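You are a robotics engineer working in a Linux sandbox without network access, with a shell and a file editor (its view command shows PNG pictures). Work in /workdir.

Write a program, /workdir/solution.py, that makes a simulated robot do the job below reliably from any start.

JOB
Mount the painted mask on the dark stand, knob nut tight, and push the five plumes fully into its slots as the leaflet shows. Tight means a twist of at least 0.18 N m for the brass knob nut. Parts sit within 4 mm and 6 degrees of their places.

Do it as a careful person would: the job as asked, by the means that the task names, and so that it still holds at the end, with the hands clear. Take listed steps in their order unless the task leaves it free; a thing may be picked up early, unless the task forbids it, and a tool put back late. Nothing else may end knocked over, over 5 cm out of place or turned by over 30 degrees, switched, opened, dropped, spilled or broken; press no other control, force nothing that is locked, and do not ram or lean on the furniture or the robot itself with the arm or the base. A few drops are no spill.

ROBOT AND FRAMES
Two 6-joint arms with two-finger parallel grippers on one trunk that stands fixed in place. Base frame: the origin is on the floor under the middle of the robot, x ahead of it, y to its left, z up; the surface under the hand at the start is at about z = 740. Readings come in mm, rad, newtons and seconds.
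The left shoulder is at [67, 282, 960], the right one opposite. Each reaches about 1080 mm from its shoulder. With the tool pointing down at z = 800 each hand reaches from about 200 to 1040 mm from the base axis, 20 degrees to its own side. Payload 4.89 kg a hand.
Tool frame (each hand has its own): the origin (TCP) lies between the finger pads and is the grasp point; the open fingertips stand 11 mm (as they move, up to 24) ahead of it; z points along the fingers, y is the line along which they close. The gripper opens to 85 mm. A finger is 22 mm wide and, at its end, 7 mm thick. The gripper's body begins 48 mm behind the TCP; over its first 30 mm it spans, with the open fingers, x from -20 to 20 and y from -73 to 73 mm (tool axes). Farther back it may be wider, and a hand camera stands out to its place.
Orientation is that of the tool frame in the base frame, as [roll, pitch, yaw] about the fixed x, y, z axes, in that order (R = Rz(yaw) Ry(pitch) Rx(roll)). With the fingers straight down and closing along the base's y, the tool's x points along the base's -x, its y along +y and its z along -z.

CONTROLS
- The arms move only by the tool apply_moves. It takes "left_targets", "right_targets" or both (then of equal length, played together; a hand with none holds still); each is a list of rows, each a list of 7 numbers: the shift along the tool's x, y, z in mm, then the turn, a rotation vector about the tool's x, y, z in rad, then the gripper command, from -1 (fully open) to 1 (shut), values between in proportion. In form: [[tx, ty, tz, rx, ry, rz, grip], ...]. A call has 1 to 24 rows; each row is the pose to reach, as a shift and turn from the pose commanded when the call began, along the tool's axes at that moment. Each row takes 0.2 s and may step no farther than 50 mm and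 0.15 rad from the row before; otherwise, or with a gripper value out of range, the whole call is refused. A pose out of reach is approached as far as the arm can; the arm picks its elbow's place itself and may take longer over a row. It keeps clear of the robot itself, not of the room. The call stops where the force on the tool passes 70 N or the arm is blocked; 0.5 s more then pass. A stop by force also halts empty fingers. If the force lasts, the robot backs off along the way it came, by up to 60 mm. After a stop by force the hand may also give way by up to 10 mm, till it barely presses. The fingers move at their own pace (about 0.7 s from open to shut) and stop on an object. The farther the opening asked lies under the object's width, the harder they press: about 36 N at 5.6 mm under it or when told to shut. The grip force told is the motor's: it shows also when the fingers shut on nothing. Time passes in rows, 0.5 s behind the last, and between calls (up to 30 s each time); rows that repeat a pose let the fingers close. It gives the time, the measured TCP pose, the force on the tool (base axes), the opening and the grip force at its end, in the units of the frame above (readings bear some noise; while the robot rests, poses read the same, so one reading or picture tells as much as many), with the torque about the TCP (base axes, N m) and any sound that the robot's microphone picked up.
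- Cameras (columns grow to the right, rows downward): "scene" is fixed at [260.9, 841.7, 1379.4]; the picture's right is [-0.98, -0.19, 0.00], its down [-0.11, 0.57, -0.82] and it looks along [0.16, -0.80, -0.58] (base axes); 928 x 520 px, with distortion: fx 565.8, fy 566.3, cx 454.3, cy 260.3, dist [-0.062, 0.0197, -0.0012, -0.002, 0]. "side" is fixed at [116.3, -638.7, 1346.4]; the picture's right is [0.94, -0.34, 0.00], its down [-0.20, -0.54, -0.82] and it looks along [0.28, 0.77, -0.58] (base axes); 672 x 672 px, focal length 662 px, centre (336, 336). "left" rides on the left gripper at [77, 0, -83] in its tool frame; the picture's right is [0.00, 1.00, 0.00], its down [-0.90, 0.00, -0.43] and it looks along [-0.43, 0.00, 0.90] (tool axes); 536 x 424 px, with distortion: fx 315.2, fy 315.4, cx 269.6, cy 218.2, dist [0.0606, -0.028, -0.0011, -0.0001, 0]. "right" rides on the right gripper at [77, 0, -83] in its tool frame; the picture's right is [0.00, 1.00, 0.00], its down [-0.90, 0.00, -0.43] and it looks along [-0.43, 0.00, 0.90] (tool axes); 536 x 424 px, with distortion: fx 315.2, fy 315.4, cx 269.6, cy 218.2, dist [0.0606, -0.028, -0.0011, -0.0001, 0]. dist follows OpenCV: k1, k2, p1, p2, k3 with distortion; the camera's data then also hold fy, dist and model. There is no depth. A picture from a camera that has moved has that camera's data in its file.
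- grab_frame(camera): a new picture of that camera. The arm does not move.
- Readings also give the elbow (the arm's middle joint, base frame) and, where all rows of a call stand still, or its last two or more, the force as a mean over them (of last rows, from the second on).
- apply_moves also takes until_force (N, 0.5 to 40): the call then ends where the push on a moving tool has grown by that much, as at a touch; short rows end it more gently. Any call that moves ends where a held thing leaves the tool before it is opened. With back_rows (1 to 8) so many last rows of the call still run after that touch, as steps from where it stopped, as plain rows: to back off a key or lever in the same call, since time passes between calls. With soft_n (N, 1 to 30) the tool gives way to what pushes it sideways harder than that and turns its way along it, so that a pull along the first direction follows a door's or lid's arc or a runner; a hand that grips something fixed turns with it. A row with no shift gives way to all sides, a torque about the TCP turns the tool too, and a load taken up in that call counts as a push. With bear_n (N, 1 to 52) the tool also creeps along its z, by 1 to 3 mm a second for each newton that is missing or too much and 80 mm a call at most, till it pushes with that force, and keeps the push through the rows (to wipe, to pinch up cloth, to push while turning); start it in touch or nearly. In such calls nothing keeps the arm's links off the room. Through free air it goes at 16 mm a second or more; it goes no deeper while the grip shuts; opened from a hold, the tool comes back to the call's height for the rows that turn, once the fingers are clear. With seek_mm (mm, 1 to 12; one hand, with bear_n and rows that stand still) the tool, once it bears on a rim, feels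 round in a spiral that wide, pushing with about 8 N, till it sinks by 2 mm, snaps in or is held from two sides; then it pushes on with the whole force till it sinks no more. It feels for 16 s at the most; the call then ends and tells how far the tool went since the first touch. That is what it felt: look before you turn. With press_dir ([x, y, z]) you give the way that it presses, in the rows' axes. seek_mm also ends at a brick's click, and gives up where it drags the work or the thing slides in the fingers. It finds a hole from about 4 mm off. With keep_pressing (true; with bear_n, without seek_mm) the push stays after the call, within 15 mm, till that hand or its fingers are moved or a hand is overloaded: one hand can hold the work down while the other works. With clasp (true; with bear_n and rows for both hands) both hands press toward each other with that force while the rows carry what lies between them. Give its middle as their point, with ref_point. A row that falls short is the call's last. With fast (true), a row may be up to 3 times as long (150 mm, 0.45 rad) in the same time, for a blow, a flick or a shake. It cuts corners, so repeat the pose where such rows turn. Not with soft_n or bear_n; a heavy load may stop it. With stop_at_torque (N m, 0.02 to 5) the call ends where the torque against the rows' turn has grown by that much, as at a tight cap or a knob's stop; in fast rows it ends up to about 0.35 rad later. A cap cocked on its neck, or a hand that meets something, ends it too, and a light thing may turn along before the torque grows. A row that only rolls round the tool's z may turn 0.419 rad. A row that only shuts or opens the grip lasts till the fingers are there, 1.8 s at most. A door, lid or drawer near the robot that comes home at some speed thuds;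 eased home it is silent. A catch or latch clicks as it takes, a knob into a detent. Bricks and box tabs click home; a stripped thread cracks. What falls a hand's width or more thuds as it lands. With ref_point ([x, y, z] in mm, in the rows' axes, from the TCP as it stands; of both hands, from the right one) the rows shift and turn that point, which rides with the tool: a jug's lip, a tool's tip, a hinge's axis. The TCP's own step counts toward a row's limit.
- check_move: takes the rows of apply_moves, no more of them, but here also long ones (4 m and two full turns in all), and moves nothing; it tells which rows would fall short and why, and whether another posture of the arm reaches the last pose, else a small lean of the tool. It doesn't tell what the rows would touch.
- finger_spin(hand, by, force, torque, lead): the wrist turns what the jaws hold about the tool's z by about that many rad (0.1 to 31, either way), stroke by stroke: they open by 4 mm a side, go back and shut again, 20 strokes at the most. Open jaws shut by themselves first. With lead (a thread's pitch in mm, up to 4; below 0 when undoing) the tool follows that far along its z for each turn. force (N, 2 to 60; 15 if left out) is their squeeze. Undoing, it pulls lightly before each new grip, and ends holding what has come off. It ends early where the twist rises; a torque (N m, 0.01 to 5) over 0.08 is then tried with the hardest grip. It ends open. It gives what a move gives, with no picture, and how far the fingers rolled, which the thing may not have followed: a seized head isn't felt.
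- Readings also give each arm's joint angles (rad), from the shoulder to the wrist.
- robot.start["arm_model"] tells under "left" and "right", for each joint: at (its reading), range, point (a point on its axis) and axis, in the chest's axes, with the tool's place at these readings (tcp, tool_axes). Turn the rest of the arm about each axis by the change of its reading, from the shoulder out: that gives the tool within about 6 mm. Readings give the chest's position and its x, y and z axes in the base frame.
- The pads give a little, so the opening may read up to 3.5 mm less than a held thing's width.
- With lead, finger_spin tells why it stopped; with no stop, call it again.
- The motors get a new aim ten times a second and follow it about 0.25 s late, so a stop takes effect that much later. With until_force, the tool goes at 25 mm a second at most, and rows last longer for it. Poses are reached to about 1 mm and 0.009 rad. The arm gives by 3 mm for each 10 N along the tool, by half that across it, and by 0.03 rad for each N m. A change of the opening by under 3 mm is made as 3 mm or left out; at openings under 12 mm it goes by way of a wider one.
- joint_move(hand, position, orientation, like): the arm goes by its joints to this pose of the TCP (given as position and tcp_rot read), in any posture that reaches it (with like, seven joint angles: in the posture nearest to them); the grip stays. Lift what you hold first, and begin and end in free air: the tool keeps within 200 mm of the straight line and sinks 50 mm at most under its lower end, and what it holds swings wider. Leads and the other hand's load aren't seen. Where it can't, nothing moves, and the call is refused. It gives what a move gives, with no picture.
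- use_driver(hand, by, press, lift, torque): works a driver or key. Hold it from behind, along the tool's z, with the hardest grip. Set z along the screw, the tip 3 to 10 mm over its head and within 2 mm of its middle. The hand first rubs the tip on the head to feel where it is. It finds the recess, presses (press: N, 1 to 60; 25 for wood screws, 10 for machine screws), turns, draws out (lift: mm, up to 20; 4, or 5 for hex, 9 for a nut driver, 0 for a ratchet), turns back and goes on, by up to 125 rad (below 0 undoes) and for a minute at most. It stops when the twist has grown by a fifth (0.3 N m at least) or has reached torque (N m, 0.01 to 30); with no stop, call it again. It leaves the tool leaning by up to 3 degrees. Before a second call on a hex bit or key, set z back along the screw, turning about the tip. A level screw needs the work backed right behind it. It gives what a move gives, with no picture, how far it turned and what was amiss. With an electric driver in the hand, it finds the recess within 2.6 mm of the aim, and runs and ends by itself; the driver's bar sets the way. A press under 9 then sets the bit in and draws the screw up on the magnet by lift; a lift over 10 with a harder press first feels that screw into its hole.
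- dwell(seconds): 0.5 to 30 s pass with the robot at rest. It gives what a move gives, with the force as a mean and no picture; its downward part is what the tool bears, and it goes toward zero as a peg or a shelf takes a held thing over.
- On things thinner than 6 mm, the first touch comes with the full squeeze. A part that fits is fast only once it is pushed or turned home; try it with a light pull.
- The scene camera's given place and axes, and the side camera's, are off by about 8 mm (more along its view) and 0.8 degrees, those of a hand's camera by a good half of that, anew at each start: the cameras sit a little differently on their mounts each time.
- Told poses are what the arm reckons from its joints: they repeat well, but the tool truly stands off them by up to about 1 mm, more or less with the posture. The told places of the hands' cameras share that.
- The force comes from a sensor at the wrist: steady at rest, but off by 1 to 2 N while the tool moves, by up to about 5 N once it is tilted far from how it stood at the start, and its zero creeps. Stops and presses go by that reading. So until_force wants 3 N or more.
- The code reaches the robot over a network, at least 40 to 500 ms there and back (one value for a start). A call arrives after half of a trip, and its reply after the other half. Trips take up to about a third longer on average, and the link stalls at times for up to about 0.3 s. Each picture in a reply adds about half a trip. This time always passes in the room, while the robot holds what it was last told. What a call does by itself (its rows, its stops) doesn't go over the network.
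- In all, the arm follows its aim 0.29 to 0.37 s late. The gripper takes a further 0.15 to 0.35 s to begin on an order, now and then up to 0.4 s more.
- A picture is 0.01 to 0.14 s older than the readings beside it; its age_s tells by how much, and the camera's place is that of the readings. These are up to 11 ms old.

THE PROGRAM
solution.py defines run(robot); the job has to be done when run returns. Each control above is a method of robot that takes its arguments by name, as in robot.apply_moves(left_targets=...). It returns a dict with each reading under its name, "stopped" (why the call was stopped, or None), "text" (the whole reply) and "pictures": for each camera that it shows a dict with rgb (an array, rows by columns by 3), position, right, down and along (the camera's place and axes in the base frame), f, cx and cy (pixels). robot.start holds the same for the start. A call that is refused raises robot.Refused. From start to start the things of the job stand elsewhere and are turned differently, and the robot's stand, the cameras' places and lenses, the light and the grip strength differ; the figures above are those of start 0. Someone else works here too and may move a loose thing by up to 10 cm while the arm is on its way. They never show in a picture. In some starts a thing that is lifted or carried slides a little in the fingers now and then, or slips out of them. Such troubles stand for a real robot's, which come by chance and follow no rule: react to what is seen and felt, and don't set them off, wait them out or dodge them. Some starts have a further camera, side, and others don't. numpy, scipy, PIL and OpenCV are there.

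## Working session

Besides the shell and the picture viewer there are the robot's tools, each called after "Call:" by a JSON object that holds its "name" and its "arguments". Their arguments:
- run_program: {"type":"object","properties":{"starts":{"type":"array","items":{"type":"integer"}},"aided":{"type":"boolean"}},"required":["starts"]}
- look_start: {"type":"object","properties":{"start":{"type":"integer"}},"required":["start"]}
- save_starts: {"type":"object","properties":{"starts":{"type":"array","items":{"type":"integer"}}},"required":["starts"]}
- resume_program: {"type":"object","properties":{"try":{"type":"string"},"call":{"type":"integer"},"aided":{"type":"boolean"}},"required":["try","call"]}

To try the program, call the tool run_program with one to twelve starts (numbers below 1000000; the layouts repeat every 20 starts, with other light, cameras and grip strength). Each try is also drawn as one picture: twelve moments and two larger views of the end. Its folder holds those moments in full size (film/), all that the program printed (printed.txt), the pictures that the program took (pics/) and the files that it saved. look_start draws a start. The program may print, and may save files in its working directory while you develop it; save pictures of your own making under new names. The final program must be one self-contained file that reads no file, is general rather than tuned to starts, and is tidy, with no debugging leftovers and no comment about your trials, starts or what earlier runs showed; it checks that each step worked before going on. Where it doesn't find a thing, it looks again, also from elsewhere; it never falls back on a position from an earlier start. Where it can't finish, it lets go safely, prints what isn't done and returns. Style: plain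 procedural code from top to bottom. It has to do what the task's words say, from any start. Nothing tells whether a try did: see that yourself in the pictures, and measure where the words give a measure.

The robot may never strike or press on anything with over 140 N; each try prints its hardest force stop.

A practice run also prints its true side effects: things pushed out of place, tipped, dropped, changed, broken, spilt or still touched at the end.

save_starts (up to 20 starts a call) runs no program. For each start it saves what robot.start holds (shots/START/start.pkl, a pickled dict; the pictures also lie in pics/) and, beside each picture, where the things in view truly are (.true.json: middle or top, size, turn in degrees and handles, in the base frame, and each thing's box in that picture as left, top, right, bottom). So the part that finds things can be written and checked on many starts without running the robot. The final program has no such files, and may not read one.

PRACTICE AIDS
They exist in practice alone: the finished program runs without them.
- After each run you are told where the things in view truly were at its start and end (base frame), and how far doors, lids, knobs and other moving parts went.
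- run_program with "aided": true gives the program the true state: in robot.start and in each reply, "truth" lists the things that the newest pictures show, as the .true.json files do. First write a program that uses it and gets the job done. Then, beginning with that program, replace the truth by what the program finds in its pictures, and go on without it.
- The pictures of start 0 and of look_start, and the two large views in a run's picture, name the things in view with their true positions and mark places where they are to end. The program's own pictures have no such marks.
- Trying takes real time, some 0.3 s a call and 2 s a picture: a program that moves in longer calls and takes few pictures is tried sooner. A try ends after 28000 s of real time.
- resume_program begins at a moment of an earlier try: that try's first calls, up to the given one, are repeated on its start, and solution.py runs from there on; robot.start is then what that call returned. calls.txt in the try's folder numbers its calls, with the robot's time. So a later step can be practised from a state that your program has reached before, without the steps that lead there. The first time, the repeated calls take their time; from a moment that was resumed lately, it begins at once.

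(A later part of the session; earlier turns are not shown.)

```bash
cd /workdir && ls && ls parts dev && wc -l parts/*.py && cat parts/h_handling.py
```

```text
data
dev
parts
pics
runs
shots
solution.py
start0
dev:
aid.py
base0.py
build.py
cal0.py
cal_all.pkl
cal_pad.pkl
cal_s0.pkl
coarse_0.pkl
coarse_1.pkl
coarse_10.pkl
coarse_11.pkl
coarse_12.pkl
coarse_13.pkl
coarse_14.pkl
coarse_15.pkl
coarse_16.pkl
coarse_17.pkl
coarse_18.pkl
coarse_2.pkl
coarse_3.pkl
coarse_4.pkl
coarse_5.pkl
coarse_6.pkl
coarse_7.pkl
coarse_8.pkl
coarse_9.pkl
collect.py
colours.pkl
crop.py
dv.py
ed.py
exp1.py
fake.py
fine_0.pkl
fine_1.pkl
fine_10.pkl
fine_11.pkl
fine_12.pkl
fine_13.pkl
fine_14.pkl
fine_15.pkl
fine_16.pkl
fine_17.pkl
fine_18.pkl
fine_2.pkl
fine_3.pkl
fine_4.pkl
fine_5.pkl
fine_6.pkl
fine_7.pkl
fine_8.pkl
fine_9.pkl
hook.py
lg.sh
ls_truth.py
m0.png
m12.png
m16.png
m4.png
m8.png
mont.py
shape.py
show.py
t1.py
t10.py
t11.py
t12.py
t13.py
t14.py
t15.py
t16.py
t17.py
t18.py
t19.py
t2.py
t20.py
t21.py
t22.py
t23.py
t24.py
t25.py
t26.py
t27.py
t28.py
t29.py
t3.py
t30.py
t31.py
t4.py
t5.py
t6.py
t7.py
t8.py
t9.py
v.png
v1.png

parts:
a_frames.py
b_solids.py
c_motion.py
d_meshes.py
e_vision.py
f_search.py
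g_looking.py
h_handling.py
i_steps.py
  144 parts/a_frames.py
  176 parts/b_solids.py
  326 parts/c_motion.py
  141 parts/d_meshes.py
  176 parts/e_vision.py
  172 parts/f_search.py
  208 parts/g_looking.py
  360 parts/h_handling.py
  296 parts/i_steps.py
 1999 total
# ---------------------------------------------------------------- ways to hold the things

HOVER = 65.0
STILL = turn(Z, np.zeros(8))


def grips_at(point, closing, toward, width, leans, depths, cost=0.0, skews=(0,), rooms=(14, 7), final=False):
    """Tool poses that close on a point of a thing, its fingertips so deep past that point.

    A skewed grip turns the thing as the pads settle on it. Only a final grip can put it in its place.
    """
    lean, depth, skew, room, flip = grid(leans, depths, skews, rooms, [0, 180])
    square = pointing(point, toward, np.cross(closing, toward)) @ turn(Y, lean) @ turn(Z, flip)
    back = shift(0, 0, depth - fingertip(width))
    cost = cost + abs(lean) / 60 + (max(depths) - depth) / 4 + abs(skew) / 20 + (max(rooms) - room) / 12
    return {"pose": square @ turn(X, skew) @ back, "settled": square @ back, "width": width + 0 * room,
            "opening": width + room, "cost": cost, "final": final & (abs(lean) < 55)}


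def plume_grips(colour):
    tip, vane, ferrule, tang = rows_of(0, 0, [PLUME_LENGTH[colour] - 20, PLUME_LENGTH[colour] - 55, 6, -21])
    skews = (0, 15, -15, 30, -30)
    grips = [grips_at(vane, Y, -Z, 2.6, [0, 12, -12, 25, -25], [0], rooms=[24], final=True),
             grips_at(tip, Y, -Z, 2.6, [24, -24, 31, -31, 38, -38], [12], 1.5, rooms=[24], final=True)]
    for side in (1, -1):
        grips += [grips_at(ferrule, X, side * Y, 14.2, [0, 20, -20], [4.2, 2, 0], 0, skews),
                  grips_at(ferrule, Y, side * X, 11.8, [0, 20, -20], [5, 2, -1], 0.5, skews),
                  grips_at(tang, X, side * Y, 7.1, [0], [9, 4], 2.5),
                  grips_at(tang, Y, side * X, 3, [0], [10, 4], 2, rooms=[18])]
    for some in grips:
        camera_over_tip = spot(some["pose"] @ CAMERA_MOUNT)[:, 2] > 100
        some["cost"] += 3 * camera_over_tip * ~some["final"]
    return grips


def mask_grips():
    grips = [grips_at([0, 0, 10], Y, -Z, HUB_WIDTH, np.arange(-15, 200, 15), [7, 2], rooms=[22, 10], final=True)]
    for toward, z in ((-Z, 7), (Z, 0)):
        grips.append(grips_at([-30, 0, z], Y, toward, 22, [0, 20, -20, 40, -40], [8], 2))
    for y in (-80, -65, -50, -35, 35, 50, 65, 80):
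        normal = shell_point(y, 0, 1) - shell_point(y, 0)
        for toward, z in ((-Z, shell_top(y)), (Z, shell_bottom(y))):
            grips.append(grips_at(shell_point(y, z), normal, toward, 2.6, [0, 25, -25, 50, -50], [20], 3, rooms=[20]))
    return grips


def all_of(grips):
    return {key: np.concatenate([some[key] for some in grips]) for key in grips[0]}


ROUND = turn(Z, np.arange(0, 360, 30))[:, :3, 1]
GRIPS = {
    "mask": all_of(mask_grips()),
    "nut": all_of([grips_at([0, 0, 9], way, -Z, NUT_WIDTH, np.arange(-157.5, 181, 22.5), [5.5, 1], rooms=[18, 8], final=True)
                   for way in ROUND[:6]]),
    **{colour: all_of(plume_grips(colour)) for colour in PLUME_LENGTH},
}


def reach_costs(hand, tools, openings, cost, **scene):
    """Adds what it takes to get to tool poses from behind; infinite where there is no way in."""
    cost = np.where(tilt(tools) > 80, cost + awkwardness(hand, tools), np.inf)
    cost += state["random"].random(len(cost)) * state["setbacks"]
    scene.setdefault("partner", out_of_the_way(OTHER[hand]))
    for back, margin in ((0, 1.2), (14, 1.2), (36, 1.2), (HOVER, 6)):
        joints, spare = solve_joints(hand, tools @ shift(0, 0, -back))
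        cost[spare < 0.1] = np.inf
        for opening in np.unique(openings[np.isfinite(cost)]):
            some = np.flatnonzero(np.isfinite(cost) & (openings == opening))
            cost[some[clearance(hand, joints[some], opening, **scene) < margin]] = np.inf
    return cost + 0.1 * abs(joints[:, 5]) + ramp(spare, 0.4, 0.1)


def cheapest(costs, count):
    return np.argsort(costs)[:min(count, np.isfinite(costs).sum())]


def taking_costs(hand, name, **scene):
    grips = GRIPS[kind_of(name)]
    return reach_costs(hand, things[name] @ grips["pose"], grips["opening"], grips["cost"], **scene)


def placing_costs(name, goals):
    """For each hand and grip: what it takes to get to one of the goals, with and without hand-overs."""
    grips, direct = GRIPS[kind_of(name)], {}
    for hand in HANDS:
        tools = (goals[:, None] @ grips["settled"]).reshape(-1, 4, 4)
        usable = np.tile(grips["final"], len(goals)) & (SIDE[hand] * tools[:, 1, 2] < 0.2)
        cost = np.where(usable, np.tile(grips["cost"], len(goals)), np.inf)
        for key in ("width", "opening"):
            cost = reach_costs(hand, tools, np.tile(grips[key], len(goals)), cost, ignore=[name], partner=[])
        direct[hand] = cost.reshape(len(goals), -1).min(0)
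    for hand in HANDS:
        leans_its_way = SIDE[hand] * goals[0, 1, 2] > 0.15
        if leans_its_way and np.isfinite(direct[hand].min()):
            direct[OTHER[hand]][:] = np.inf
    passed = {hand: np.minimum(direct[OTHER[hand]].min() + 5 + 10 * grips["final"], direct[hand].min() + 10)
              for hand in HANDS}
    return {hand: np.minimum(direct[hand], passed[hand]) for hand in HANDS}, direct


# ---------------------------------------------------------------- taking and passing on

def rise_by(hand, height, force=12.0):
    return slide(hand, shift(0, 0, height) @ state["aim"][hand], force)


def back_off(hand):
    play(hand, straight(state["aim"][hand], state["aim"][hand] @ shift(0, 0, -HOVER), 11, 5))
    state["aim"][hand] = tool_pose(hand)


def let_go(hand, opening):
    state["held"][hand] = None
    set_opening(hand, opening)


def measure_load(name, views):
    """Measures how a held thing has slid and turned between the pads."""
    hand = holder_of(name)
    closing = abs(state["in hand"][hand][1, :3])
    spread = np.r_[3.5 - 2 * closing, 0.02 + 0.08 * closing] * ([1, 1, 1, 1, 1, 0.05] if name == "nut" else 1)
    pads = tool_pose(hand) @ shift(0, 0, 15)
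    turned = pads @ turn(Y, np.arange(-4, 5) * 11) @ inverse(pads) @ things[name]
    if refine(name, views, spread, reach=14) < GOOD_FIT[kind_of(name)]:
        refine(name, views, 1.5 * spread, [things[name], *turned], 20)
    expect(name, views)


def take(hand, name, grip, earlier):
    """Closes a hand on a thing, after a last look at it from just before the grip."""
    way, giver = {key: values[grip] for key, values in GRIPS[kind_of(name)].items()}, holder_of(name)
    goal = things[name] @ way["pose"]
    if room_at(hand, tool_pose(hand), opening=way["opening"]) > 4:
        set_opening(hand, way["opening"])
    for _ in range(3):
        travel(hand, goal @ shift(0, 0, -HOVER))
        if giver:
            measure_load(name, [look(one) for one in HANDS])
        else:
            view = look(hand)
            refine(name, earlier + [view], [1.2, 1.2, 1.2, 0.015, 0.015, 0.015], reach=8)
            expect(name, [view])
        planned, goal = goal, things[name] @ way["pose"]
        if length(spot(goal - planned)) < 6 and angle_between(goal, planned) < 5:
            break
    set_opening(hand, way["opening"])
    if slide(hand, goal, 6) and length(spot(tool_pose(hand) - goal)) > 2:
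        back_off(hand)
        raise Trouble(f"the fingers met something on their way to the {name}")
    set_opening(hand, 0)
    if opening_now(hand) < 0.5 or abs(opening_now(hand) + 1 - way["width"]) > 4:
        set_opening(hand, way["opening"])
        back_off(hand)
        raise Trouble(f"the fingers did not close on the {name} as planned")
    if giver:
        let_go(giver, opening_now(giver) + 18)
    state["held"][hand], state["in hand"][hand], state["grip"][hand] = name, inverse(way["settled"]), grip
    if giver:
        back_off(giver)


def grasp(name, onward):
    """Closes on a loose thing with the hand and grip that suit its way onward. Gives the hand."""
    for _ in range(4):
        views = inspect(name)
        costs = {hand: taking_costs(hand, name) + onward[hand] for hand in HANDS}
        hand = min(HANDS, key=lambda hand: costs[hand].min())
        if np.isfinite(costs[hand].min()):
            take(hand, name, costs[hand].argmin(), views if hand == views[0]["hand"] else [])
            return hand
        make_room(name)
    raise Trouble(f"the fingers find no room round the {name}")


def meeting_place(giver, name, grip):
    """A pose in the air over the board where the other hand can take a held thing with that grip, or None."""
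    taker, grips, random = OTHER[giver], GRIPS[kind_of(name)], state["random"]
    spots = apply(things["board"], random.uniform([-60, -330, 110], [110, 60, 330], (4000, 3)))
    places = frame(spots, Rotation.random(4000, random).as_matrix())
    giving, taking = places @ inverse(state["in hand"][giver]), places @ grips["pose"][grip]
    hovering = taking @ shift(0, 0, -HOVER)
    cost = spots[:, 2] / 150 + 2 * ramp(length((spots - spot(things["stand"]))[:, :2]), 190, 90)
    for hand, tools in ((giver, giving), (taker, taking), (taker, hovering)):
        joints, spare = solve_joints(hand, tools)
        cost += np.where(spare > 0.25, awkwardness(hand, tools) + 0.15 * joint_effort(hand, joints), np.inf) / (1 + (hand == taker))
    for k in cheapest(cost, 40):
        if (room_at(giver, giving[k], partner=[]) > 20
                and room_at(giver, giving[k] @ shift(0, 0, -HOVER), opening=50, ignore=[name], partner=[taking[k]]) > 15
                and room_at(taker, hovering[k], opening=grips["opening"][grip], ignore=[name], partner=[giving[k]]) > 15
                and room_at(taker, taking[k], opening=grips["opening"][grip], ignore=[name], partner=[giving[k]]) > 2):
            return giving[k]
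    return None


def hand_over(name, onward):
    """Passes a held thing to the other hand."""
    giver = holder_of(name)
    taker, grips, opening = OTHER[giver], GRIPS[kind_of(name)], opening_now(giver)
    giving_hand = [one for wide in (opening, opening + 20) for one in finger_boxes(wide) + body_boxes(wide)]
    tools = state["in hand"][giver] @ grips["pose"]
    costs = grips["cost"] + onward[taker] + state["random"].random(len(tools)) * state["setbacks"]
    costs[(tilt(tools) < 65) | (angle_between(grips["pose"], grips["settled"]) > 1)] = np.inf
    for wide in np.unique([grips["opening"], grips["width"]]):
        some = np.flatnonzero((grips["opening"] == wide) | (grips["width"] == wide))
        costs[some[gap(tools[some], balls_in(finger_boxes(wide)), giving_hand) < 1.5]] = np.inf
    for grip in cheapest(costs, 25):
        place = meeting_place(giver, name, grip)
        if place is not None:
            travel(giver, place)
            take(taker, name, grip, [])
            return
    raise Trouble(f"the {name} cannot be passed to the other hand")


def set_down(hand):
    """Lays what a hand holds on a free spot of the board."""
    name, random = state["held"][hand], state["random"]
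    balls = BALLS[kind_of(name)]
    turns = turn(Z, random.uniform(0, 360, 600)) @ turn(Y, random.uniform(115, 180, 600)) @ turn(Z, random.uniform(0, 360, 600))
    load = apply(turns @ state["in hand"][hand], balls[:, :3])
    lowest = (load[..., 2] - balls[:, 3]).min(1)
    spots = apply(things["board"], random.uniform([-50, -300, 30], [90, 300, 30], (600, 3)))
    tools = frame(spots - rows_of(*load.mean(1).T[:2], lowest)) @ turns
    goal = easiest(hand, tools, awkwardness(hand, tools) + (load[..., 2].mean(1) - lowest) / 10, 20,
                   (opening_now(hand), opening_now(hand) + 16))
    if goal is None:
        raise Trouble(f"there is no place to lay the {name} down")
    travel(hand, goal)
    rise_by(hand, -50, 4)
    let_go(hand, opening_now(hand) + 16)
    forget(name)
    back_off(hand)


def lift(hand):
    """Raises a load that was just grasped, as far as gives it more room."""
    heights = np.array([45, 32, 20, 10])
    rooms = clearance(hand, solve_joints(hand, shift(0, 0, heights) @ state["aim"][hand])[0])
    if rise_by(hand, heights[np.minimum(rooms, 8).argmax()]):
        raise Trouble(f"the {state['held'][hand]} is caught on something")


def fetch(name, goals):
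    """Gets a thing into a hand in such a way that it can be put at one of the goals. Gives the hand."""
    onward, direct = placing_costs(name, goals)
    if not np.isfinite(np.min(list(direct.values()))):
        raise Trouble(f"the place of the {name} is out of reach")
    if not holder_of(name):
        lift(grasp(name, onward))
    for _ in range(4):
        hand = holder_of(name)
        if np.isfinite(direct[hand][state["grip"][hand]]):
            return hand
        hand_over(name, onward)
    raise Trouble(f"no grip suits the place of the {name}")


# ---------------------------------------------------------------- pressing with shut fingers

def fingertip_poses(points, leans):
    """Tool poses that put the shut fingertips just over one of the points, and the index of that point."""
    index, lean, bearing, roll = grid(range(len(points)), leans, range(0, 360, 30), range(0, 360, 90))
    tips = frame(points[index.astype(int)] + Z * (2 + 11 * np.sin(np.radians(lean)))[:, None])
    tools = tips @ turn(Z, bearing) @ turn(Y, 180 - lean) @ turn(Z, roll) @ shift(0, 0, -fingertip(0))
    return tools, index.astype(int)


def touch_down(hand, tool, name):
    """Brings the shut fingertips down on a thing."""
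    set_opening(hand, 0)
    travel(hand, tool @ shift(0, 0, -HOVER))
    expect(name, [look(hand)], 3)
    if slide(hand, shift(0, 0, 3) @ tool, 5) or not rise_by(hand, -16, 4):
        back_off(hand)
        raise Trouble(f"the fingertips did not meet the {name} where they should")


def bear_down(hand, shifts, force, **options):
    """Presses straight down through the shifts. The arm gives twice as much along the tool as across it."""
    state["pressing"] = hand
    down = unit(-state["aim"][hand][2, :3] * [1, 1, 2])
    play(hand, shifts @ state["aim"][hand], bear_n=force, press_dir=down.tolist(), **options)


def stop_pressing():
    hand, state["pressing"] = state["pressing"], None
    if hand:
        clear = shift(0, 0, 8) @ state["aim"][hand] @ shift(0, 0, -4)
        play(hand, straight(state["aim"][hand], clear, 4, 5))
        back_off(hand)


def can_be_taken(name, ignore=()):
    return any(np.isfinite(taking_costs(hand, name, ignore=ignore).min()) for hand in HANDS)


def drag_shifts(name):
    """Level shifts that bring a lying thing to where it has more room, the best first."""
    pose, balls = shift(0, 0, 2) @ things[name], BALLS[kind_of(name)]
    others = [other for other in things if other not in (name, "board")]
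    steps = np.concatenate([far * ROUND for far in (25, 45, 70)])
    on_the_way = [gap(frame(share * steps) @ pose, balls, thing_boxes(FIXTURES)) for share in (0, 0.2, 0.5, 1)]
    x = spot(inverse(things["board"]) @ frame(steps) @ pose @ frame(balls[:, :3].mean(0)))[:, 0]
    cost = length(steps) / 8 - gap(frame(steps) @ pose, balls, thing_boxes(others), 20.0) + 40 * ramp(abs(x), 110, 160)
    free = np.min(on_the_way, 0) > np.minimum(on_the_way[0], 0) - 1
    return steps[free][np.argsort((cost + 4 * state["setbacks"] * state["random"].random(len(cost)))[free])]


def top_points(name):
    """Points on top of a lying thing where a fingertip can press on it."""
    skin = apply(things[name], LOOK[kind_of(name)]["skin"])
    points = apply(things[name], rows_of(0, 0, [7, 35, 55, 72] if name in PLUMES else [10]))
    points[:, 2] = np.where(cdist(points[:, :2], skin[:, :2]) < 10, skin[:, 2], 0).max(1)
    return points


def make_room(name):
    """Drags a thing that the fingers cannot get round, or the plume that is in their way, to a freer place."""
    near = [other for other in PLUMES if other in things and other not in (name, *state["joined"])
            and gap(things[name][None], BALLS[kind_of(name)], thing_boxes([other]))[0] < 25]
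    for dragged in [other for other in near if can_be_taken(name, [other])] + [name]:
        if dragged != name:
            inspect(dragged)
        start, (tools, index) = things[dragged], fingertip_poses(top_points(dragged), [0, 20, 40])
        costs = {hand: reach_costs(hand, tools, 0 * index, index / 4, ignore=[dragged]) for hand in HANDS}
        hand = min(HANDS, key=lambda hand: costs[hand].min())
        tools = tools[cheapest(costs[hand], 40)]
        for step in drag_shifts(dragged)[:12] if len(tools) else []:
            things[dragged] = frame(step) @ start
            ends = reach_costs(hand, frame(step) @ tools, np.zeros(len(tools)), 0, ignore=[dragged])
            helps = np.isfinite(ends.min()) and can_be_taken(name)
            things[dragged] = start
            if helps:
                touch_down(hand, tools[np.isfinite(ends).argmax()], dragged)
                bear_down(hand, frame(np.clip(np.arange(-3, 17) / 15, 0, 1)[:, None] * step), 5)
                stop_pressing()
                things[dragged] = frame(step) @ start
                forget(dragged)
                find(dragged)
                return
    raise Trouble(f"the fingers find no room round the {name}")


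def steady(hand, partner, push):
    """Holds the stand's foot down where a push would lift it, out of the way of the partner's poses."""
    points = apply(things["stand"], 47 * ROUND + 17 * Z)
    tools, index = fingertip_poses(points, [25, 40, 55])
    to_middle = unit(spot(things["stand"]) - points[index])[:, :2]
    inward = (tools[:, :2, 2] * to_middle).sum(1)
    cost = np.where(inward > 0.75 * length(tools[:, :2, 2]), -2 * inward - 2 * to_middle @ push[:2], np.inf)
    cost = reach_costs(hand, tools, 0 * index, cost, partner=partner)
    for best in cheapest(cost, 40):
        if room_at(hand, tools[best], opening=0, ignore=["stand", "board"], partner=partner) > 10:
            touch_down(hand, tools[best], "stand")
            bear_down(hand, STILL, 20, keep_pressing=True)
            return
    raise Trouble("no hand can hold the stand down")
```

```bash
cd /workdir && cat parts/i_steps.py
```

```text
# ---------------------------------------------------------------- putting a held thing in its place

def offset(name, goal):
    """Where a thing is, as seen from its goal."""
    return spot(inverse(goal) @ things[name])


def carry_to(name, pose, force):
    """Moves a held thing straight to a pose. Tells whether it met that much force."""
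    hand = holder_of(name)
    return slide(hand, pose @ inverse(state["in hand"][hand]), force)


def side_views(hand, target, subjects):
    first = look_at(hand, target, 150, 62, [], subjects)
    return [first, look_at(hand, target, 150, 62, [first], subjects)]


def line_up(name, base, homes, height):
    """Brings a thing so high over one of its homes on the base, as the other hand's camera sees both."""
    hand = fetch(name, things[base] @ homes)
    tools = things[base] @ homes @ inverse(state["in hand"][hand])
    costs = reach_costs(hand, tools, np.full(len(tools), opening_now(hand)), 0, ignore=[name])
    if not np.isfinite(costs.min()):
        raise Trouble(f"the {hand} hand cannot bring the {name} to its place")
    home = homes[costs.argmin()]
    over = things[base] @ home @ shift(0, 0, height)
    travel(hand, over @ shift(0, 0, height + 15) @ inverse(state["in hand"][hand]))
    view = look(hand)
    expect(base, [view], 5)
    if presence(name, [view], 5) < 0.75:
        measure_load(name, side_views(OTHER[hand], spot(things[name]), [name]))
    if carry_to(name, over, 6):
        rise_by(hand, 40)
        raise Trouble(f"the {name} met something over its place")
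    views = side_views(OTHER[hand], spot(over @ shift(0, 0, -12)), [name, base, "mask"])
    measure(base, views)
    expect(base, views)
    measure_load(name, views)
    state["aim"][hand] = tool_pose(hand)
    carry_to(name, things[base] @ home @ shift(0, 0, height - 4), 6)
    return hand, things[base] @ home


def press(name, goal, force, turns, **options):
    """Pushes a held thing along its goal's axis with a force, while it goes through small turns."""
    hand = holder_of(name)
    aim = state["aim"][hand] = tool_pose(hand)
    pivot = frame(spot(things[name]), goal[:3, :3])
    along = rotate(inverse(aim), -goal[:3, 2])
    play(hand, pivot @ turns @ inverse(pivot) @ aim, bear_n=force, press_dir=along.tolist(), **options)


def pull_out(name, goal, height, why):
    carry_to(name, frame(height * goal[:3, 2]) @ things[name], 40)
    raise Trouble(f"the {name} {why}")


def join(name, place):
    state["joined"][name] = place
    locate("mask", things["mask"])


def nearest_to(name, poses):
    return poses[angle_between(poses, things[name]).argmin()]


def confirm(name, home, views):
    """Measures that a part sits at its home on the mask, and only then counts it as joined."""
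    goal = things["mask"] @ home
    state["joined"].pop(name, None)
    if name == "nut":
        refine(name, views, [0.5, 0.5, 2.5, 0.02, 0.02, 0.001])
    else:
        refine(name, views, [1, 1, 3, 0.03, 0.03, 0.03], things[name] @ shift(0, 0, [0, 8, 16]))
    expect(name, views)
    if length(offset(name, goal)) > 2.5 or tilt(inverse(goal) @ things[name]) > 5:
        raise Trouble(f"the {name} is not home")
    join(name, home)


def views_of_mask(hand, name):
    """Two views of a part on the mask, with the mask measured in them."""
    views = side_views(hand, spot(things[name] @ shift(0, 0, 5)), [name, "mask"])
    measure("mask", views)
    expect("mask", views)
    return views


# ---------------------------------------------------------------- the steps of the leaflet

STUD_FOOT = shift(0, 0, STAND_SEAT) @ NUT_SEAT
TIGHT = 0.3
ON_THREAD = 7.0


def mask_seats():
    """The four ways that the mask fits the stand's square peg."""
    return things["stand"] @ shift(0, 0, STAND_SEAT) @ turn(Z, np.arange(4) * 90)


def mask_is_seated():
    seat = nearest_to("mask", mask_seats())
    return length(offset("mask", seat)) < 3.5 and tilt(things["mask"]) < 6


def mount_mask():
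    if holder_of("mask") or length(spot(things["mask"] - mask_seats()[0])) > 12:
        if not holder_of("mask"):
            inspect("stand")
        lower_mask_on_peg()
    inspect("mask")
    if not mask_is_seated():
        rise_by(grasp("mask", dict.fromkeys(HANDS, 0)), 60)
        raise Trouble("the mask does not sit on the stand")
    join("stand", inverse(things["mask"]) @ things["stand"])


def slots_in_reach(seat):
    """Whether the hands could put the outer plumes into a mask on this seat."""
    as_they_are = dict(things)
    things.update({name: seat @ slot_frame(angle) for name, (angle, _) in zip(PLUMES, SLOTS)})
    costs = [np.min(list(placing_costs(name, things[name][None])[1].values())) for name in PLUMES[-2:]]
    things.clear()
    things.update(as_they_are)
    return np.isfinite(costs).all()


def best_seat():
    """The seat on which the mask faces the front best, of those that leave its slots well in reach."""
    seats = sorted(mask_seats(), key=lambda seat: angle_between(seat, things["board"]))
    return next((seat for seat in seats if all(map(slots_in_reach, seat @ turn(Z, np.array([5, -5]))))), seats[0])


def lower_mask_on_peg():
    hand, seat = line_up("mask", "stand", inverse(things["stand"]) @ best_seat()[None], 44)
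    for degrees in (4, 8, 0):
        carry_to("mask", seat @ shift(0, 0, -6), 10)
        if offset("mask", seat)[2] < 2.5:
            break
        if not degrees:
            pull_out("mask", seat, 60, "does not go down the peg")
        press("mask", seat, 12, turn(Z, degrees * np.sin(np.linspace(0, 2 * np.pi, 20))))
    let_go(hand, 48)
    back_off(hand)


def set_nut_on_stud():
    hand, seat = line_up("nut", "stand", STUD_FOOT @ turn(Z, np.arange(4) * 90), 24)
    carry_to("nut", seat, 6)
    if offset("nut", seat)[2] > ON_THREAD:
        press("nut", seat, 8, STILL, seek_mm=3)
    if offset("nut", seat)[2] > ON_THREAD:
        pull_out("nut", seat, 30, "does not go onto the stud")
    let_go(hand, 46)
    back_off(hand)


def over_nut(height):
    """Tool poses along the stud, with the fingertips beside a nut that stands so high on it."""
    return (things["stand"] @ STUD_FOOT @ shift(0, 0, max(height, 2) + 2 + fingertip(NUT_WIDTH))
            @ TOOL_DOWN @ turn(Z, np.arange(0, 360, 30)))


def spin_nut(hand, height):
    """Turns the nut down its thread till it is tight. Tells whether it got so."""
    for _ in range(7):
        if slide(hand, frame(spot(over_nut(height)[0]), state["aim"][hand][:3, :3])):
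            return False
        note(state["robot"].finger_spin(hand=hand, by=30, force=15, torque=TIGHT, lead=1))
        state["opening"][hand], state["aim"][hand] = opening_now(hand), tool_pose(hand)
        why = state["reply"]["stopped"] or ""
        twist = re.search(r"about ([\d.]+) N m", why)
        if "rose to the torque" in why or twist and float(twist[1]) > 0.8 * TIGHT:
            return True
        if "on nothing" in why:
            return False
        height -= state["reply"]["fingers rolled"] / (2 * np.pi)
    return False


def screw_nut_on():
    find("nut")
    if holder_of("nut") or length(offset("nut", things["stand"] @ STUD_FOOT)) > 15:
        set_nut_on_stud()
    views = views_of_mask(nearest_free_hand(spot(things["nut"])), "nut")
    refine("nut", views, [2, 2, 3, 0.05, 0.05, 0.001], things["stand"] @ STUD_FOOT @ shift(0, 0, [0, 5, 12]))
    expect("nut", views)
    height = offset("nut", things["stand"] @ STUD_FOOT)[2]
    if height > ON_THREAD + 1:
        rise_by(grasp("nut", dict.fromkeys(HANDS, 0)), 40)
        raise Trouble("the nut does not sit on the stud")
    tools = over_nut(height)
    costs = {hand: reach_costs(hand, tools, np.full(len(tools), 46), 0) for hand in HANDS}
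    hand = min(HANDS, key=lambda hand: costs[hand].min())
    travel(hand, tools[costs[hand].argmin()] @ shift(0, 0, -HOVER))
    set_opening(hand, 46)
    steady(OTHER[hand], [tool_pose(hand), *tools[::2]], -Z)
    tight = spin_nut(hand, height)
    set_opening(hand, 46)
    back_off(hand)
    stop_pressing()
    if not tight:
        raise Trouble("the nut does not get tight")
    things["nut"] = things["mask"] @ NUT_SEAT
    confirm("nut", NUT_SEAT, views_of_mask(hand, "nut"))


def push_plume_in(angle, colour):
    homes = slot_frame(angle) @ turn(Z, np.array([0, 180]))
    loose = [name for name in PLUMES if kind_of(name) == colour and name not in state["joined"]]
    find(*loose)
    slot = things["mask"] @ homes[0]
    started = [name for name in loose if length(offset(name, slot)) < TANG]
    name = min(started or loose, key=lambda name: (not holder_of(name), -slot[1, 2] * things[name][1, 3]))
    if started and not holder_of(name):
        hand = grasp(name, placing_costs(name, things["mask"] @ homes)[1])
        home = nearest_to(name, things["mask"] @ homes)
    else:
        hand, home = line_up(name, "mask", homes, TANG + 12)
    steady(OTHER[hand], [tool_pose(hand), home @ inverse(state["in hand"][hand])], -home[:3, 2])
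    if not carry_to(name, home @ shift(0, 0, -7), 8):
        pull_out(name, home, 50, "missed its slot")
    if offset(name, home)[2] > TANG - 4:
        press(name, home, 12, STILL, seek_mm=3)
    for force in (18, 30, 44):
        if offset(name, home)[2] < TANG - 2:
            press(name, home, force, STILL)
        if offset(name, home)[2] < 1:
            break
    else:
        pull_out(name, home, 40, "does not go into its slot")
    let_go(hand, 26)
    back_off(hand)
    stop_pressing()
    things[name] = home
    confirm(name, inverse(things["mask"]) @ home, views_of_mask(hand, name))


def check_whole():
    """Looks the finished mask over once more. A part that is not home counts as still to do."""
    middle = spot(things["mask"] @ shift(-30, 0, 40))
    hand, views = nearest_free_hand(middle), []
    for _ in range(3):
        views.append(look_at(hand, middle, 210, 55, views, ["mask", *state["joined"]]))
    measure("mask", views)
    expect("mask", views)
    for name in ("nut", *PLUMES):
        confirm(name, state["joined"][name], views)
    state["checked"] = True


def still_to_do():
    """The steps that are not done yet, in the leaflet's order: each in words, and how to do it."""
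    steps = [("mount the mask", "stand" in state["joined"], mount_mask),
             ("tighten the nut", "nut" in state["joined"], screw_nut_on)]
    for angle, colour in SLOTS:
        filled = any(length(spot(joint - slot_frame(angle))) < 1 for joint in state["joined"].values())
        steps.append((f"push a {colour} plume into the slot at {angle} degrees", filled, push_plume_in, angle, colour))
    steps.append(("check the whole", state["checked"], check_whole))
    return [(words, *how) for words, done, *how in steps if not done]


def succeeds(action, *details):
    try:
        action(*details)
        return True
    except (Trouble, state["robot"].Refused) as trouble:
        print(f"Trouble: {trouble}.")
        return False


def clear_hands(emptied):
    """Draws the idle hands away from the work; if they are to be emptied, the others too."""
    succeeds(stop_pressing)
    for hand in sorted(HANDS, key=is_idle, reverse=True):
        if emptied and state["held"][hand]:
            succeeds(set_down, hand)
        if is_idle(hand) and not succeeds(park, hand):
            succeeds(rise_by, hand, 60)


def run(robot):
    wake_up(robot)
    for _ in range(45):
        if not still_to_do() or state["setbacks"] > 7:
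            break
        if succeeds(find) and succeeds(*still_to_do()[0][1:]):
            state["setbacks"] = 0
        else:
            state["setbacks"] += 1
            clear_hands(emptied=state["setbacks"] % 3 == 0)
    for _ in range(2):
        clear_hands(emptied=True)
    for words, *_ in still_to_do():
        print(f"Not done: {words}.")
```

```bash
cd /workdir && cat parts/a_frames.py parts/c_motion.py
```

```text
"""Mount the painted mask on its stand, tighten the knob nut and push in the five plumes.

Lengths are in mm and poses are 4 x 4 matrices. The file reads from top to bottom: frames,
shapes, arm motion, vision, handling, and last the steps of the leaflet.
"""
import re

import cv2
import numpy as np
from scipy.sparse.csgraph import dijkstra
from scipy.spatial.distance import cdist
from scipy.spatial.transform import Rotation

TABLE_Z = 740.0
BOARD_Z = TABLE_Z + 9
HANDS = ("left", "right")
OTHER = {"left": "right", "right": "left"}
X, Y, Z = np.eye(3)

state = {}   # the robot, its last readings, and what each hand was told and holds
things = {}  # name -> pose in the base frame, of all that has been found


class Trouble(Exception):
    """A step did not go as planned."""


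# ---------------------------------------------------------------- frames

def length(v):
    return np.linalg.norm(v, axis=-1)


def unit(v):
    return np.asarray(v, float) / (length(v)[..., None] + 1e-12)


def rows_of(*columns):
    """Stacks numbers or arrays as the last axis."""
    return np.stack(np.broadcast_arrays(*columns), -1).astype(float)


def grid(*values):
    """All combinations of the values, as one flat array for each."""
    return [a.ravel().astype(float) for a in np.meshgrid(*values, indexing="ij")]


def frame(position, axes=np.eye(3)):
    position = np.asarray(position, float)
    pose = np.zeros(np.broadcast_shapes(position.shape[:-1], axes.shape[:-2]) + (4, 4))
    pose[..., :3, :3], pose[..., :3, 3], pose[..., 3, 3] = axes, position, 1
    return pose


def shift(x, y, z):
    return frame(rows_of(x, y, z))


def nudge(six):
    """The pose for a shift and a rotation vector."""
    six = np.asarray(six, float)
    return frame(six[..., :3], Rotation.from_rotvec(six[..., 3:]).as_matrix())


def as_six(pose):
    return np.concatenate([spot(pose), Rotation.from_matrix(pose[..., :3, :3]).as_rotvec()], -1)


def turn(axis, degrees):
    return frame([0, 0, 0], Rotation.from_rotvec(np.radians(degrees)[..., None] * axis).as_matrix())


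def pointing(position, z, x):
    """The pose with this z axis, and its x axis as near to x as can be."""
    z = unit(z)
    y = unit(np.cross(z, x))
    return frame(position, rows_of(np.cross(y, z), y, z))


def spot(pose):
    return pose[..., :3, 3]


def inverse(pose):
    return np.linalg.inv(pose)


def rotate(pose, vectors):
    return vectors @ np.swapaxes(pose[..., :3, :3], -1, -2)


def apply(pose, points):
    return rotate(pose, points) + pose[..., None, :3, 3]


def angle_between(a, b):
    """The turn from one pose to another, in degrees."""
    trace = (a[..., :3, :3] * b[..., :3, :3]).sum((-1, -2))
    return np.degrees(np.arccos(np.clip((trace - 1) / 2, -1, 1)))


def tilt(pose):
    return np.degrees(np.arccos(np.clip(pose[..., 2, 2], -1, 1)))


def heading(pose):
    return np.degrees(np.arctan2(pose[..., 1, 0], pose[..., 0, 0]))


# ---------------------------------------------------------------- what is known of the things

def kind_of(name):
    return name.split()[0]


def holder_of(name):
    return next((hand for hand in HANDS if state["held"][hand] == name), None)


def locate(name, pose):
    """Notes where a thing is. All that is joined to the mask goes with it, though the stand stays upright."""
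    things[name] = pose
    if holder_of(name):
        state["in hand"][holder_of(name)] = inverse(state["tool"][holder_of(name)]) @ pose
    if name == "mask":
        level = frame(spot(pose) + 8 * (pose[:3, 2] - Z)) @ turn(Z, heading(pose))
        for other, joint in state["joined"].items():
            things[other] = (level if other == "stand" else pose) @ joint


def forget(name):
    """Forgets where a thing is, and all that is joined to it."""
    assembly = ["mask", *state["joined"]]
    for one in assembly if name in assembly else [name]:
        state["last seen"][one] = things.pop(one)
    if holder_of(name):
        state["held"][holder_of(name)] = None


def lose(name, why):
    forget(name)
    raise Trouble(f"the {name} {why}")


# ---------------------------------------------------------------- the arms

UPPER_ARM, FOREARM, ARM_OFFSET, WRIST_LINK, TOOL_LINK = 425.0, 392.0, 134.0, 100.0, 242.0
REAL_JOINTS = [0, 1, 3, 4, 5, 6]
SIDE = {"left": 1, "right": -1}
TOOL_DOWN = turn(Y, 180)
SAFE_Z = BOARD_Z + 330


def reading(hand, what):
    return np.array(state["reply"][f"{hand}_{what}"], float)


def tool_pose(hand):
    return state["tool"][hand]


def joints_now(hand):
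    return reading(hand, "joint angles")[REAL_JOINTS]


def opening_now(hand):
    return float(np.clip(reading(hand, "width"), 0, 86))


def arm_layout(hand, joints):
    """For rows of joint angles: the tool's poses, and the links as (from, to, radius)."""
    side, base = SIDE[hand], state["base"][hand]
    pan, lift, bend, pitch, swing, roll = joints.T[:, :, None]
    out = np.cos(pan) * X - side * np.sin(pan) * Y
    inward = -side * np.cross(Z, out)
    elbow = base + UPPER_ARM * (np.sin(lift) * out + np.cos(lift) * Z)
    wrist = elbow + FOREARM * (np.sin(lift + bend) * out + np.cos(lift + bend) * Z)
    dip = lift + bend - pitch
    link = np.cos(dip) * out - np.sin(dip) * Z
    along = np.cos(swing) * inward - np.sin(swing) * (np.sin(dip) * out + np.cos(dip) * Z)
    across = side * np.sin(roll) * np.cross(along, link) - np.cos(roll) * link
    corner = wrist + ARM_OFFSET * inward
    head = corner + WRIST_LINK * link
    links = [(base + 0 * out, base + 138 * inward, 68), (base + 138 * inward, elbow + 138 * inward, 58),
             (elbow + 138 * inward, elbow, 64), (elbow, wrist, 48), (wrist - 15 * inward, corner, 46),
             (corner - 20 * link, head, 46), (head - 20 * along, head + 60 * along, 46)]
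    return pointing(head + TOOL_LINK * along, along, across), links


def link_balls(links):
    """Middles (pose, ball, 3) and radii of spheres along the links."""
    middles, radii = [], []
    for a, b, radius in links:
        for share in np.linspace(0, 1, int(length(b - a).max() / 45) + 2):
            middles.append(a + share * (b - a))
            radii.append(radius)
    return np.stack(middles, 1), np.array(radii, float)


def solve_joints(hand, poses):
    """Joint angles for tool poses, elbow up, and how far (rad) they stay from any limit."""
    side, along, across = SIDE[hand], poses[:, :3, 2], poses[:, :3, 0]
    head = spot(poses) - TOOL_LINK * along - state["base"][hand]
    radius = np.maximum(length(head[:, :2]), ARM_OFFSET)
    bearing = np.arctan2(head[:, 1], head[:, 0]) + side * np.arcsin(ARM_OFFSET / radius)
    out = rows_of(np.cos(bearing), np.sin(bearing), 0)
    swing = np.arccos(np.clip(-side * (along * np.cross(Z, out)).sum(1), -1, 1))
    dip = np.arctan2(-(along * out).sum(1), -along[:, 2])
    link = np.cos(dip)[:, None] * out - np.sin(dip)[:, None] * Z
    ahead, up = ((head - WRIST_LINK * link) * out).sum(1), (head - WRIST_LINK * link)[:, 2]
    cosine = (ahead ** 2 + up ** 2 - UPPER_ARM ** 2 - FOREARM ** 2) / (2 * UPPER_ARM * FOREARM)
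    bend = np.arccos(np.clip(cosine, -1, 1))
    lift = np.arctan2(ahead, up) - np.arctan2(FOREARM * np.sin(bend), UPPER_ARM + FOREARM * np.cos(bend))
    roll = np.arctan2(side * (across * np.cross(along, link)).sum(1), -(across * link).sum(1))
    joints = rows_of(-side * bearing, lift, bend, lift + bend - dip, swing, roll)
    low, high = state["range"][hand].T
    spare = np.minimum(joints - low, high - joints).min(1)
    return joints, np.min([spare, swing - 0.3, 2.75 - swing, bend - 0.35, (radius - 190) / 200], 0)


def hand_boxes(hand, pose=None):
    opening = opening_now(hand)
    return placed(tool_pose(hand) if pose is None else pose, finger_boxes(opening) + body_boxes(opening))


def thing_boxes(names):
    return [one for name in names for one in placed(things[name], SOLID[kind_of(name)])]


def clearance(hand, joints, opening=None, ignore=(), partner=None):
    """Room (mm) left round fingers and load; the bulkier parts must leave more than that.

    The other hand counts where it is, or else in each of the partner's poses.
    """
    opening = opening_now(hand) if opening is None else opening
    load, other = state["held"][hand], OTHER[hand]
    poses, links = arm_layout(hand, joints)
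    middles, radii = link_balls(links[2:])
    boxes = TRUNK + [TABLE] + thing_boxes(name for name in things if name not in (load, *ignore))
    room = np.full(len(joints), 40.0)
    bulk = np.array([[0, 0, 0, 45], [0, 0, -70, 70], [0, 0, -130, 50], [82, 0, -96, 28]], float)
    bulk_middles = apply(poses, bulk[:, :3])
    for pose in [tool_pose(other)] if partner is None else partner:
        boxes += hand_boxes(other, pose)
        theirs, their_radii = link_balls(arm_layout(other, solve_joints(other, pose[None])[0])[1])
        ours = np.concatenate([middles, bulk_middles], 1)
        apart = (cdist(ours.reshape(-1, 3), theirs[0]) - their_radii).min(1).reshape(len(joints), -1)
        room = np.minimum(room, (apart - np.r_[radii, bulk[:, 3]]).min(1) - 20)
    upper, upper_radii = link_balls(links[:4])
    folded = length(bulk_middles[:, :, None] - upper[:, None]) - upper_radii - bulk[:, 3:]
    room = np.minimum(room, folded.min((1, 2)))
    for pose, half in boxes:
        if cdist(middles.reshape(-1, 3), spot(pose)[None]).min() < length(half) + 120:
            room = np.minimum(room, (box_distance(apply(inverse(pose), middles), half) - radii).min(1) - 12)
    room = np.minimum(room, gap(poses, balls_in(body_boxes(opening), corners=False), boxes, 46.0) - 6)
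    room = np.minimum(room, gap(poses, balls_in(finger_boxes(opening)), boxes))
    if load and load not in ignore:
        room = np.minimum(room, gap(poses @ state["in hand"][hand], BALLS[kind_of(load)], boxes))
    return room


def note(reply):
    """Takes in new readings; what the hands hold rides along with them."""
    state["reply"] = reply
    for hand, name in state["held"].items():
        axes = Rotation.from_euler("xyz", reading(hand, "tcp_rot")).as_matrix()
        state["tool"][hand] = frame(reading(hand, "position"), axes)
        if name:
            things[name] = tool_pose(hand) @ state["in hand"][hand]


def play(hand, poses, **options):
    """Moves through the poses, one a row. Tells whether the move was stopped on its way."""
    grip = float(np.clip(1 - state["opening"][hand] / 42.5, -1, 1))
    while len(poses):
        rows = as_six(inverse(state["aim"][hand]) @ poses[:24])
        rows = rows[np.cumsum(length(rows[:, 3:]) > 1.5) == 0]
        targets = [row + [grip] for row in rows.tolist()]
        note(state["robot"].apply_moves(**{f"{hand}_targets": targets}, **options))
        stopped = state["reply"]["stopped"]
        state["aim"][hand] = tool_pose(hand) if stopped or "bear_n" in options else poses[len(rows) - 1]
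        for one, name in state["held"].items():
            if name and (f"({one} hand): the held thing left" in (stopped or "") or opening_now(one) < 0.5):
                lose(name, "slipped out of the fingers")
        if stopped:
            return True
        poses = poses[len(rows):]
    return False


def set_opening(hand, opening):
    if opening != state["opening"][hand]:
        state["opening"][hand] = opening
        play(hand, state["aim"][hand][None])


def straight(start, goal, step, step_degrees):
    """Poses from one to another, the first left out."""
    count = max(length(spot(goal) - spot(start)) / step, angle_between(start, goal) / step_degrees)
    shares = np.linspace(0, 1, int(count) + 2)[1:, None]
    return start @ nudge(shares * as_six(inverse(start) @ goal))


def slide(hand, goal, force=8.0, step=20.0):
    """Goes slowly and straight. Tells whether it met that much force on the way."""
    return play(hand, straight(state["aim"][hand], goal, step, 5), until_force=force)


def swing_path(hand, start, goal):
    """Close poses along a straight line, turned as the joints would turn them; None if too far."""
    ends = solve_joints(hand, np.array([start, goal]))[0]
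    count = max(length(spot(goal) - spot(start)) / 12, np.abs(ends[1] - ends[0]).sum() / 0.06)
    shares = np.linspace(0, 1, int(count) + 2)[:, None]
    poses = arm_layout(hand, ends[0] + shares * (ends[1] - ends[0]))[0]
    poses[:, :3, 3] = spot(start) + shares * (spot(goal) - spot(start))
    joints, spare = solve_joints(hand, poses)
    if spare.min() < min(0.02, spare[0] - 0.01) or np.abs(np.diff(joints, axis=0)).max() > 0.2:
        return None
    return poses


def room_at(hand, pose, **scene):
    return clearance(hand, solve_joints(hand, pose[None])[0], **scene)[0]


def free_leg(hand, ends, rooms, margin):
    """Close poses between two ends that keep the margin, or near an end as much room as it has; else None."""
    poses = swing_path(hand, *ends)
    if poses is None:
        return None
    joints, steps = solve_joints(hand, poses)[0], np.arange(len(poses))
    needed = np.minimum(margin, np.minimum(rooms[0] + steps, max(rooms[1], 0) + steps[::-1]) - 2)
    free = all((clearance(hand, joints[part]) >= needed[part]).all() for part in (np.s_[1::6], np.s_[:]))
    return poses if free else None


def plan_route(hand, goal, margin, detours):
    """Legs of a short and free way to the goal, or None. It runs high, and by random stops only if it must."""
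    ends, random = np.array([state["aim"][hand], goal]), state["random"]
    all_known = all(name in things for name in ("leaflet", "stand", "mask"))
    high = BOARD_Z + 190 if all_known else SAFE_Z
    raised = [shift(0, 0, z - pose[2, 3]) @ pose for pose in ends for z in high + np.array([0, 50, 110, 180])
              if z > pose[2, 3] + 15]
    far = np.geomspace(90, 15, detours)[:, None]
    aside = (frame(far[..., None] * random.normal([0, 0.7 * SIDE[hand], 0.6], 1, (detours, 1, 3))) @ ends
             @ shift(0, 0, -far * random.uniform(0, 1.5, (detours, 1)))).reshape(-1, 4, 4)
    aside[::5, :3, :3] = TOOL_DOWN[:3, :3]
    stops = np.array([*ends, *raised, *ends @ shift(0, 0, -60), parking(hand), *aside])
    joints, spare = solve_joints(hand, stops)
    rooms = clearance(hand, joints)
    usable = (rooms > margin) & (spare > 0.05) | (np.arange(len(stops)) < 2)
    stops, joints, rooms = stops[usable], joints[usable], rooms[usable]
    low = stops[:, 2, 3] < high - 16
    low_run = (low | low[:, None]) * np.maximum(cdist(stops[:, :2, 3], stops[:, :2, 3]) - 40, 0)
    cost = 80 + cdist(spot(stops), spot(stops)) + 100 * cdist(joints, joints) + low_run * (5 if all_known else 50)
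    legs = {}
    for _ in range(15 + 4 * detours):
        onward, route = dijkstra(cost, indices=1, return_predecessors=True)[1], [0]
        while route[-1] > 1 or len(route) == 1:
            route.append(onward[route[-1]])
        if route[-1] != 1:
            break
        for a, b in zip(route, route[1:]):
            if (a, b) not in legs:
                legs[a, b] = free_leg(hand, stops[[a, b]], rooms[[a, b]], margin)
            if legs[a, b] is None:
                cost[a, b] = cost[b, a] = np.inf
                cost[[a, b]] += 40
                break
        else:
            return [legs[pair] for pair in zip(route, route[1:])]
    return None


def thin_out(poses, step):
    """Keeps as few of the close poses as the length of a row allows, with a soft start and end."""
    kept = [0]
    for k in range(2, len(poses)):
        share = 0.55 if len(kept) == 1 or k > len(poses) - 3 else 1
        last = poses[kept[-1]]
        if length(spot(poses[k] - last)) > share * step or angle_between(last, poses[k]) > share * 7.5:
            kept.append(k - 1)
    return poses[kept[1:] + [-1]]


def is_idle(hand):
    return not state["held"][hand] and state["pressing"] != hand


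def out_of_the_way(hand):
    """Where a hand will be while the other one works, as that one's partner."""
    return [parking(hand) if is_idle(hand) else tool_pose(hand)]


def travel(hand, goal, margin=14.0):
    """Goes to a pose through free air, sending the other arm aside if it is in the way."""
    other = OTHER[hand]
    may_yield = is_idle(other) and not is_parked(other)
    crowded = may_yield and room_at(hand, goal) < min(room_at(hand, goal, partner=[]), margin)
    legs = None if crowded else plan_route(hand, goal, margin, 0)
    if legs is None and may_yield:
        follow(other, plan_route(other, parking(other), margin, 30) or [])
    legs = legs or plan_route(hand, goal, margin, 30) or plan_route(hand, goal, margin / 3, 60)
    if legs is None:
        raise Trouble(f"the {hand} arm finds no free way")
    follow(hand, legs)


def follow(hand, legs):
    for leg in legs:
        if play(hand, thin_out(leg, 37 if state["held"][hand] else 49)):
            raise Trouble(f"the {hand} arm was stopped on its way")
        drift = as_six(inverse(state["aim"][hand]) @ tool_pose(hand))
        if length(drift[:3]) > 9 or length(drift[3:]) > 0.06:
            state["aim"][hand] = tool_pose(hand)
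            raise Trouble(f"the {hand} arm fell short of its aim")
        state["aim"][hand] = state["aim"][hand] @ nudge(0.2 * drift)


def parking(hand):
    return shift(430, 540 * SIDE[hand], SAFE_Z) @ TOOL_DOWN


def is_parked(hand):
    return length(spot(tool_pose(hand) - parking(hand))) < 10


def park(hand):
    if not is_parked(hand):
        travel(hand, parking(hand))


def joint_effort(hand, joints):
    return np.abs(joints - joints_now(hand)).max(-1)


def awkwardness(hand, tools):
    """A cost for tool poses that lean, most of all where the wrist crosses to the other arm's side."""
    return ((180 - tilt(tools)) / 55) ** 2 - SIDE[hand] * spot(tools @ shift(0, 0, -TOOL_LINK))[..., 1] / 400


def easiest(hand, goals, cost, margin, openings):
    """The cheapest goal in reach that leaves so much room at each of the openings, or None."""
    joints, spare = solve_joints(hand, goals)
    order = np.argsort(cost + 0.25 * joint_effort(hand, joints))
    order = order[spare[order] > 0.08]
    for batch in np.array_split(order, len(order) // 24 + 1):
        for opening in openings:
            if len(batch):
                batch = batch[clearance(hand, joints[batch], opening, partner=out_of_the_way(OTHER[hand])) >= margin]
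        if len(batch):
            return goals[batch[0]]
    return None


def wake_up(robot):
    things.clear()
    model, chest = robot.start["arm_model"], np.array(robot.start["chest position"])
    state.update({
        "robot": robot, "random": np.random.default_rng(0), "setbacks": 0, "checked": False,
        "base": {hand: chest + model[hand]["point"][0] for hand in HANDS},
        "range": {hand: np.array(model[hand]["range"])[REAL_JOINTS] for hand in HANDS},
        "tool": {}, "opening": dict.fromkeys(HANDS, 85), "held": dict.fromkeys(HANDS), "in hand": {},
        "grip": {}, "pressing": None, "joined": {}, "last seen": {},
        "camera": {hand: {"mount": CAMERA_MOUNT, "told": [], "gain": np.ones(3)} for hand in HANDS},
    })
    note(robot.start)
    state["aim"] = dict(state["tool"])
```

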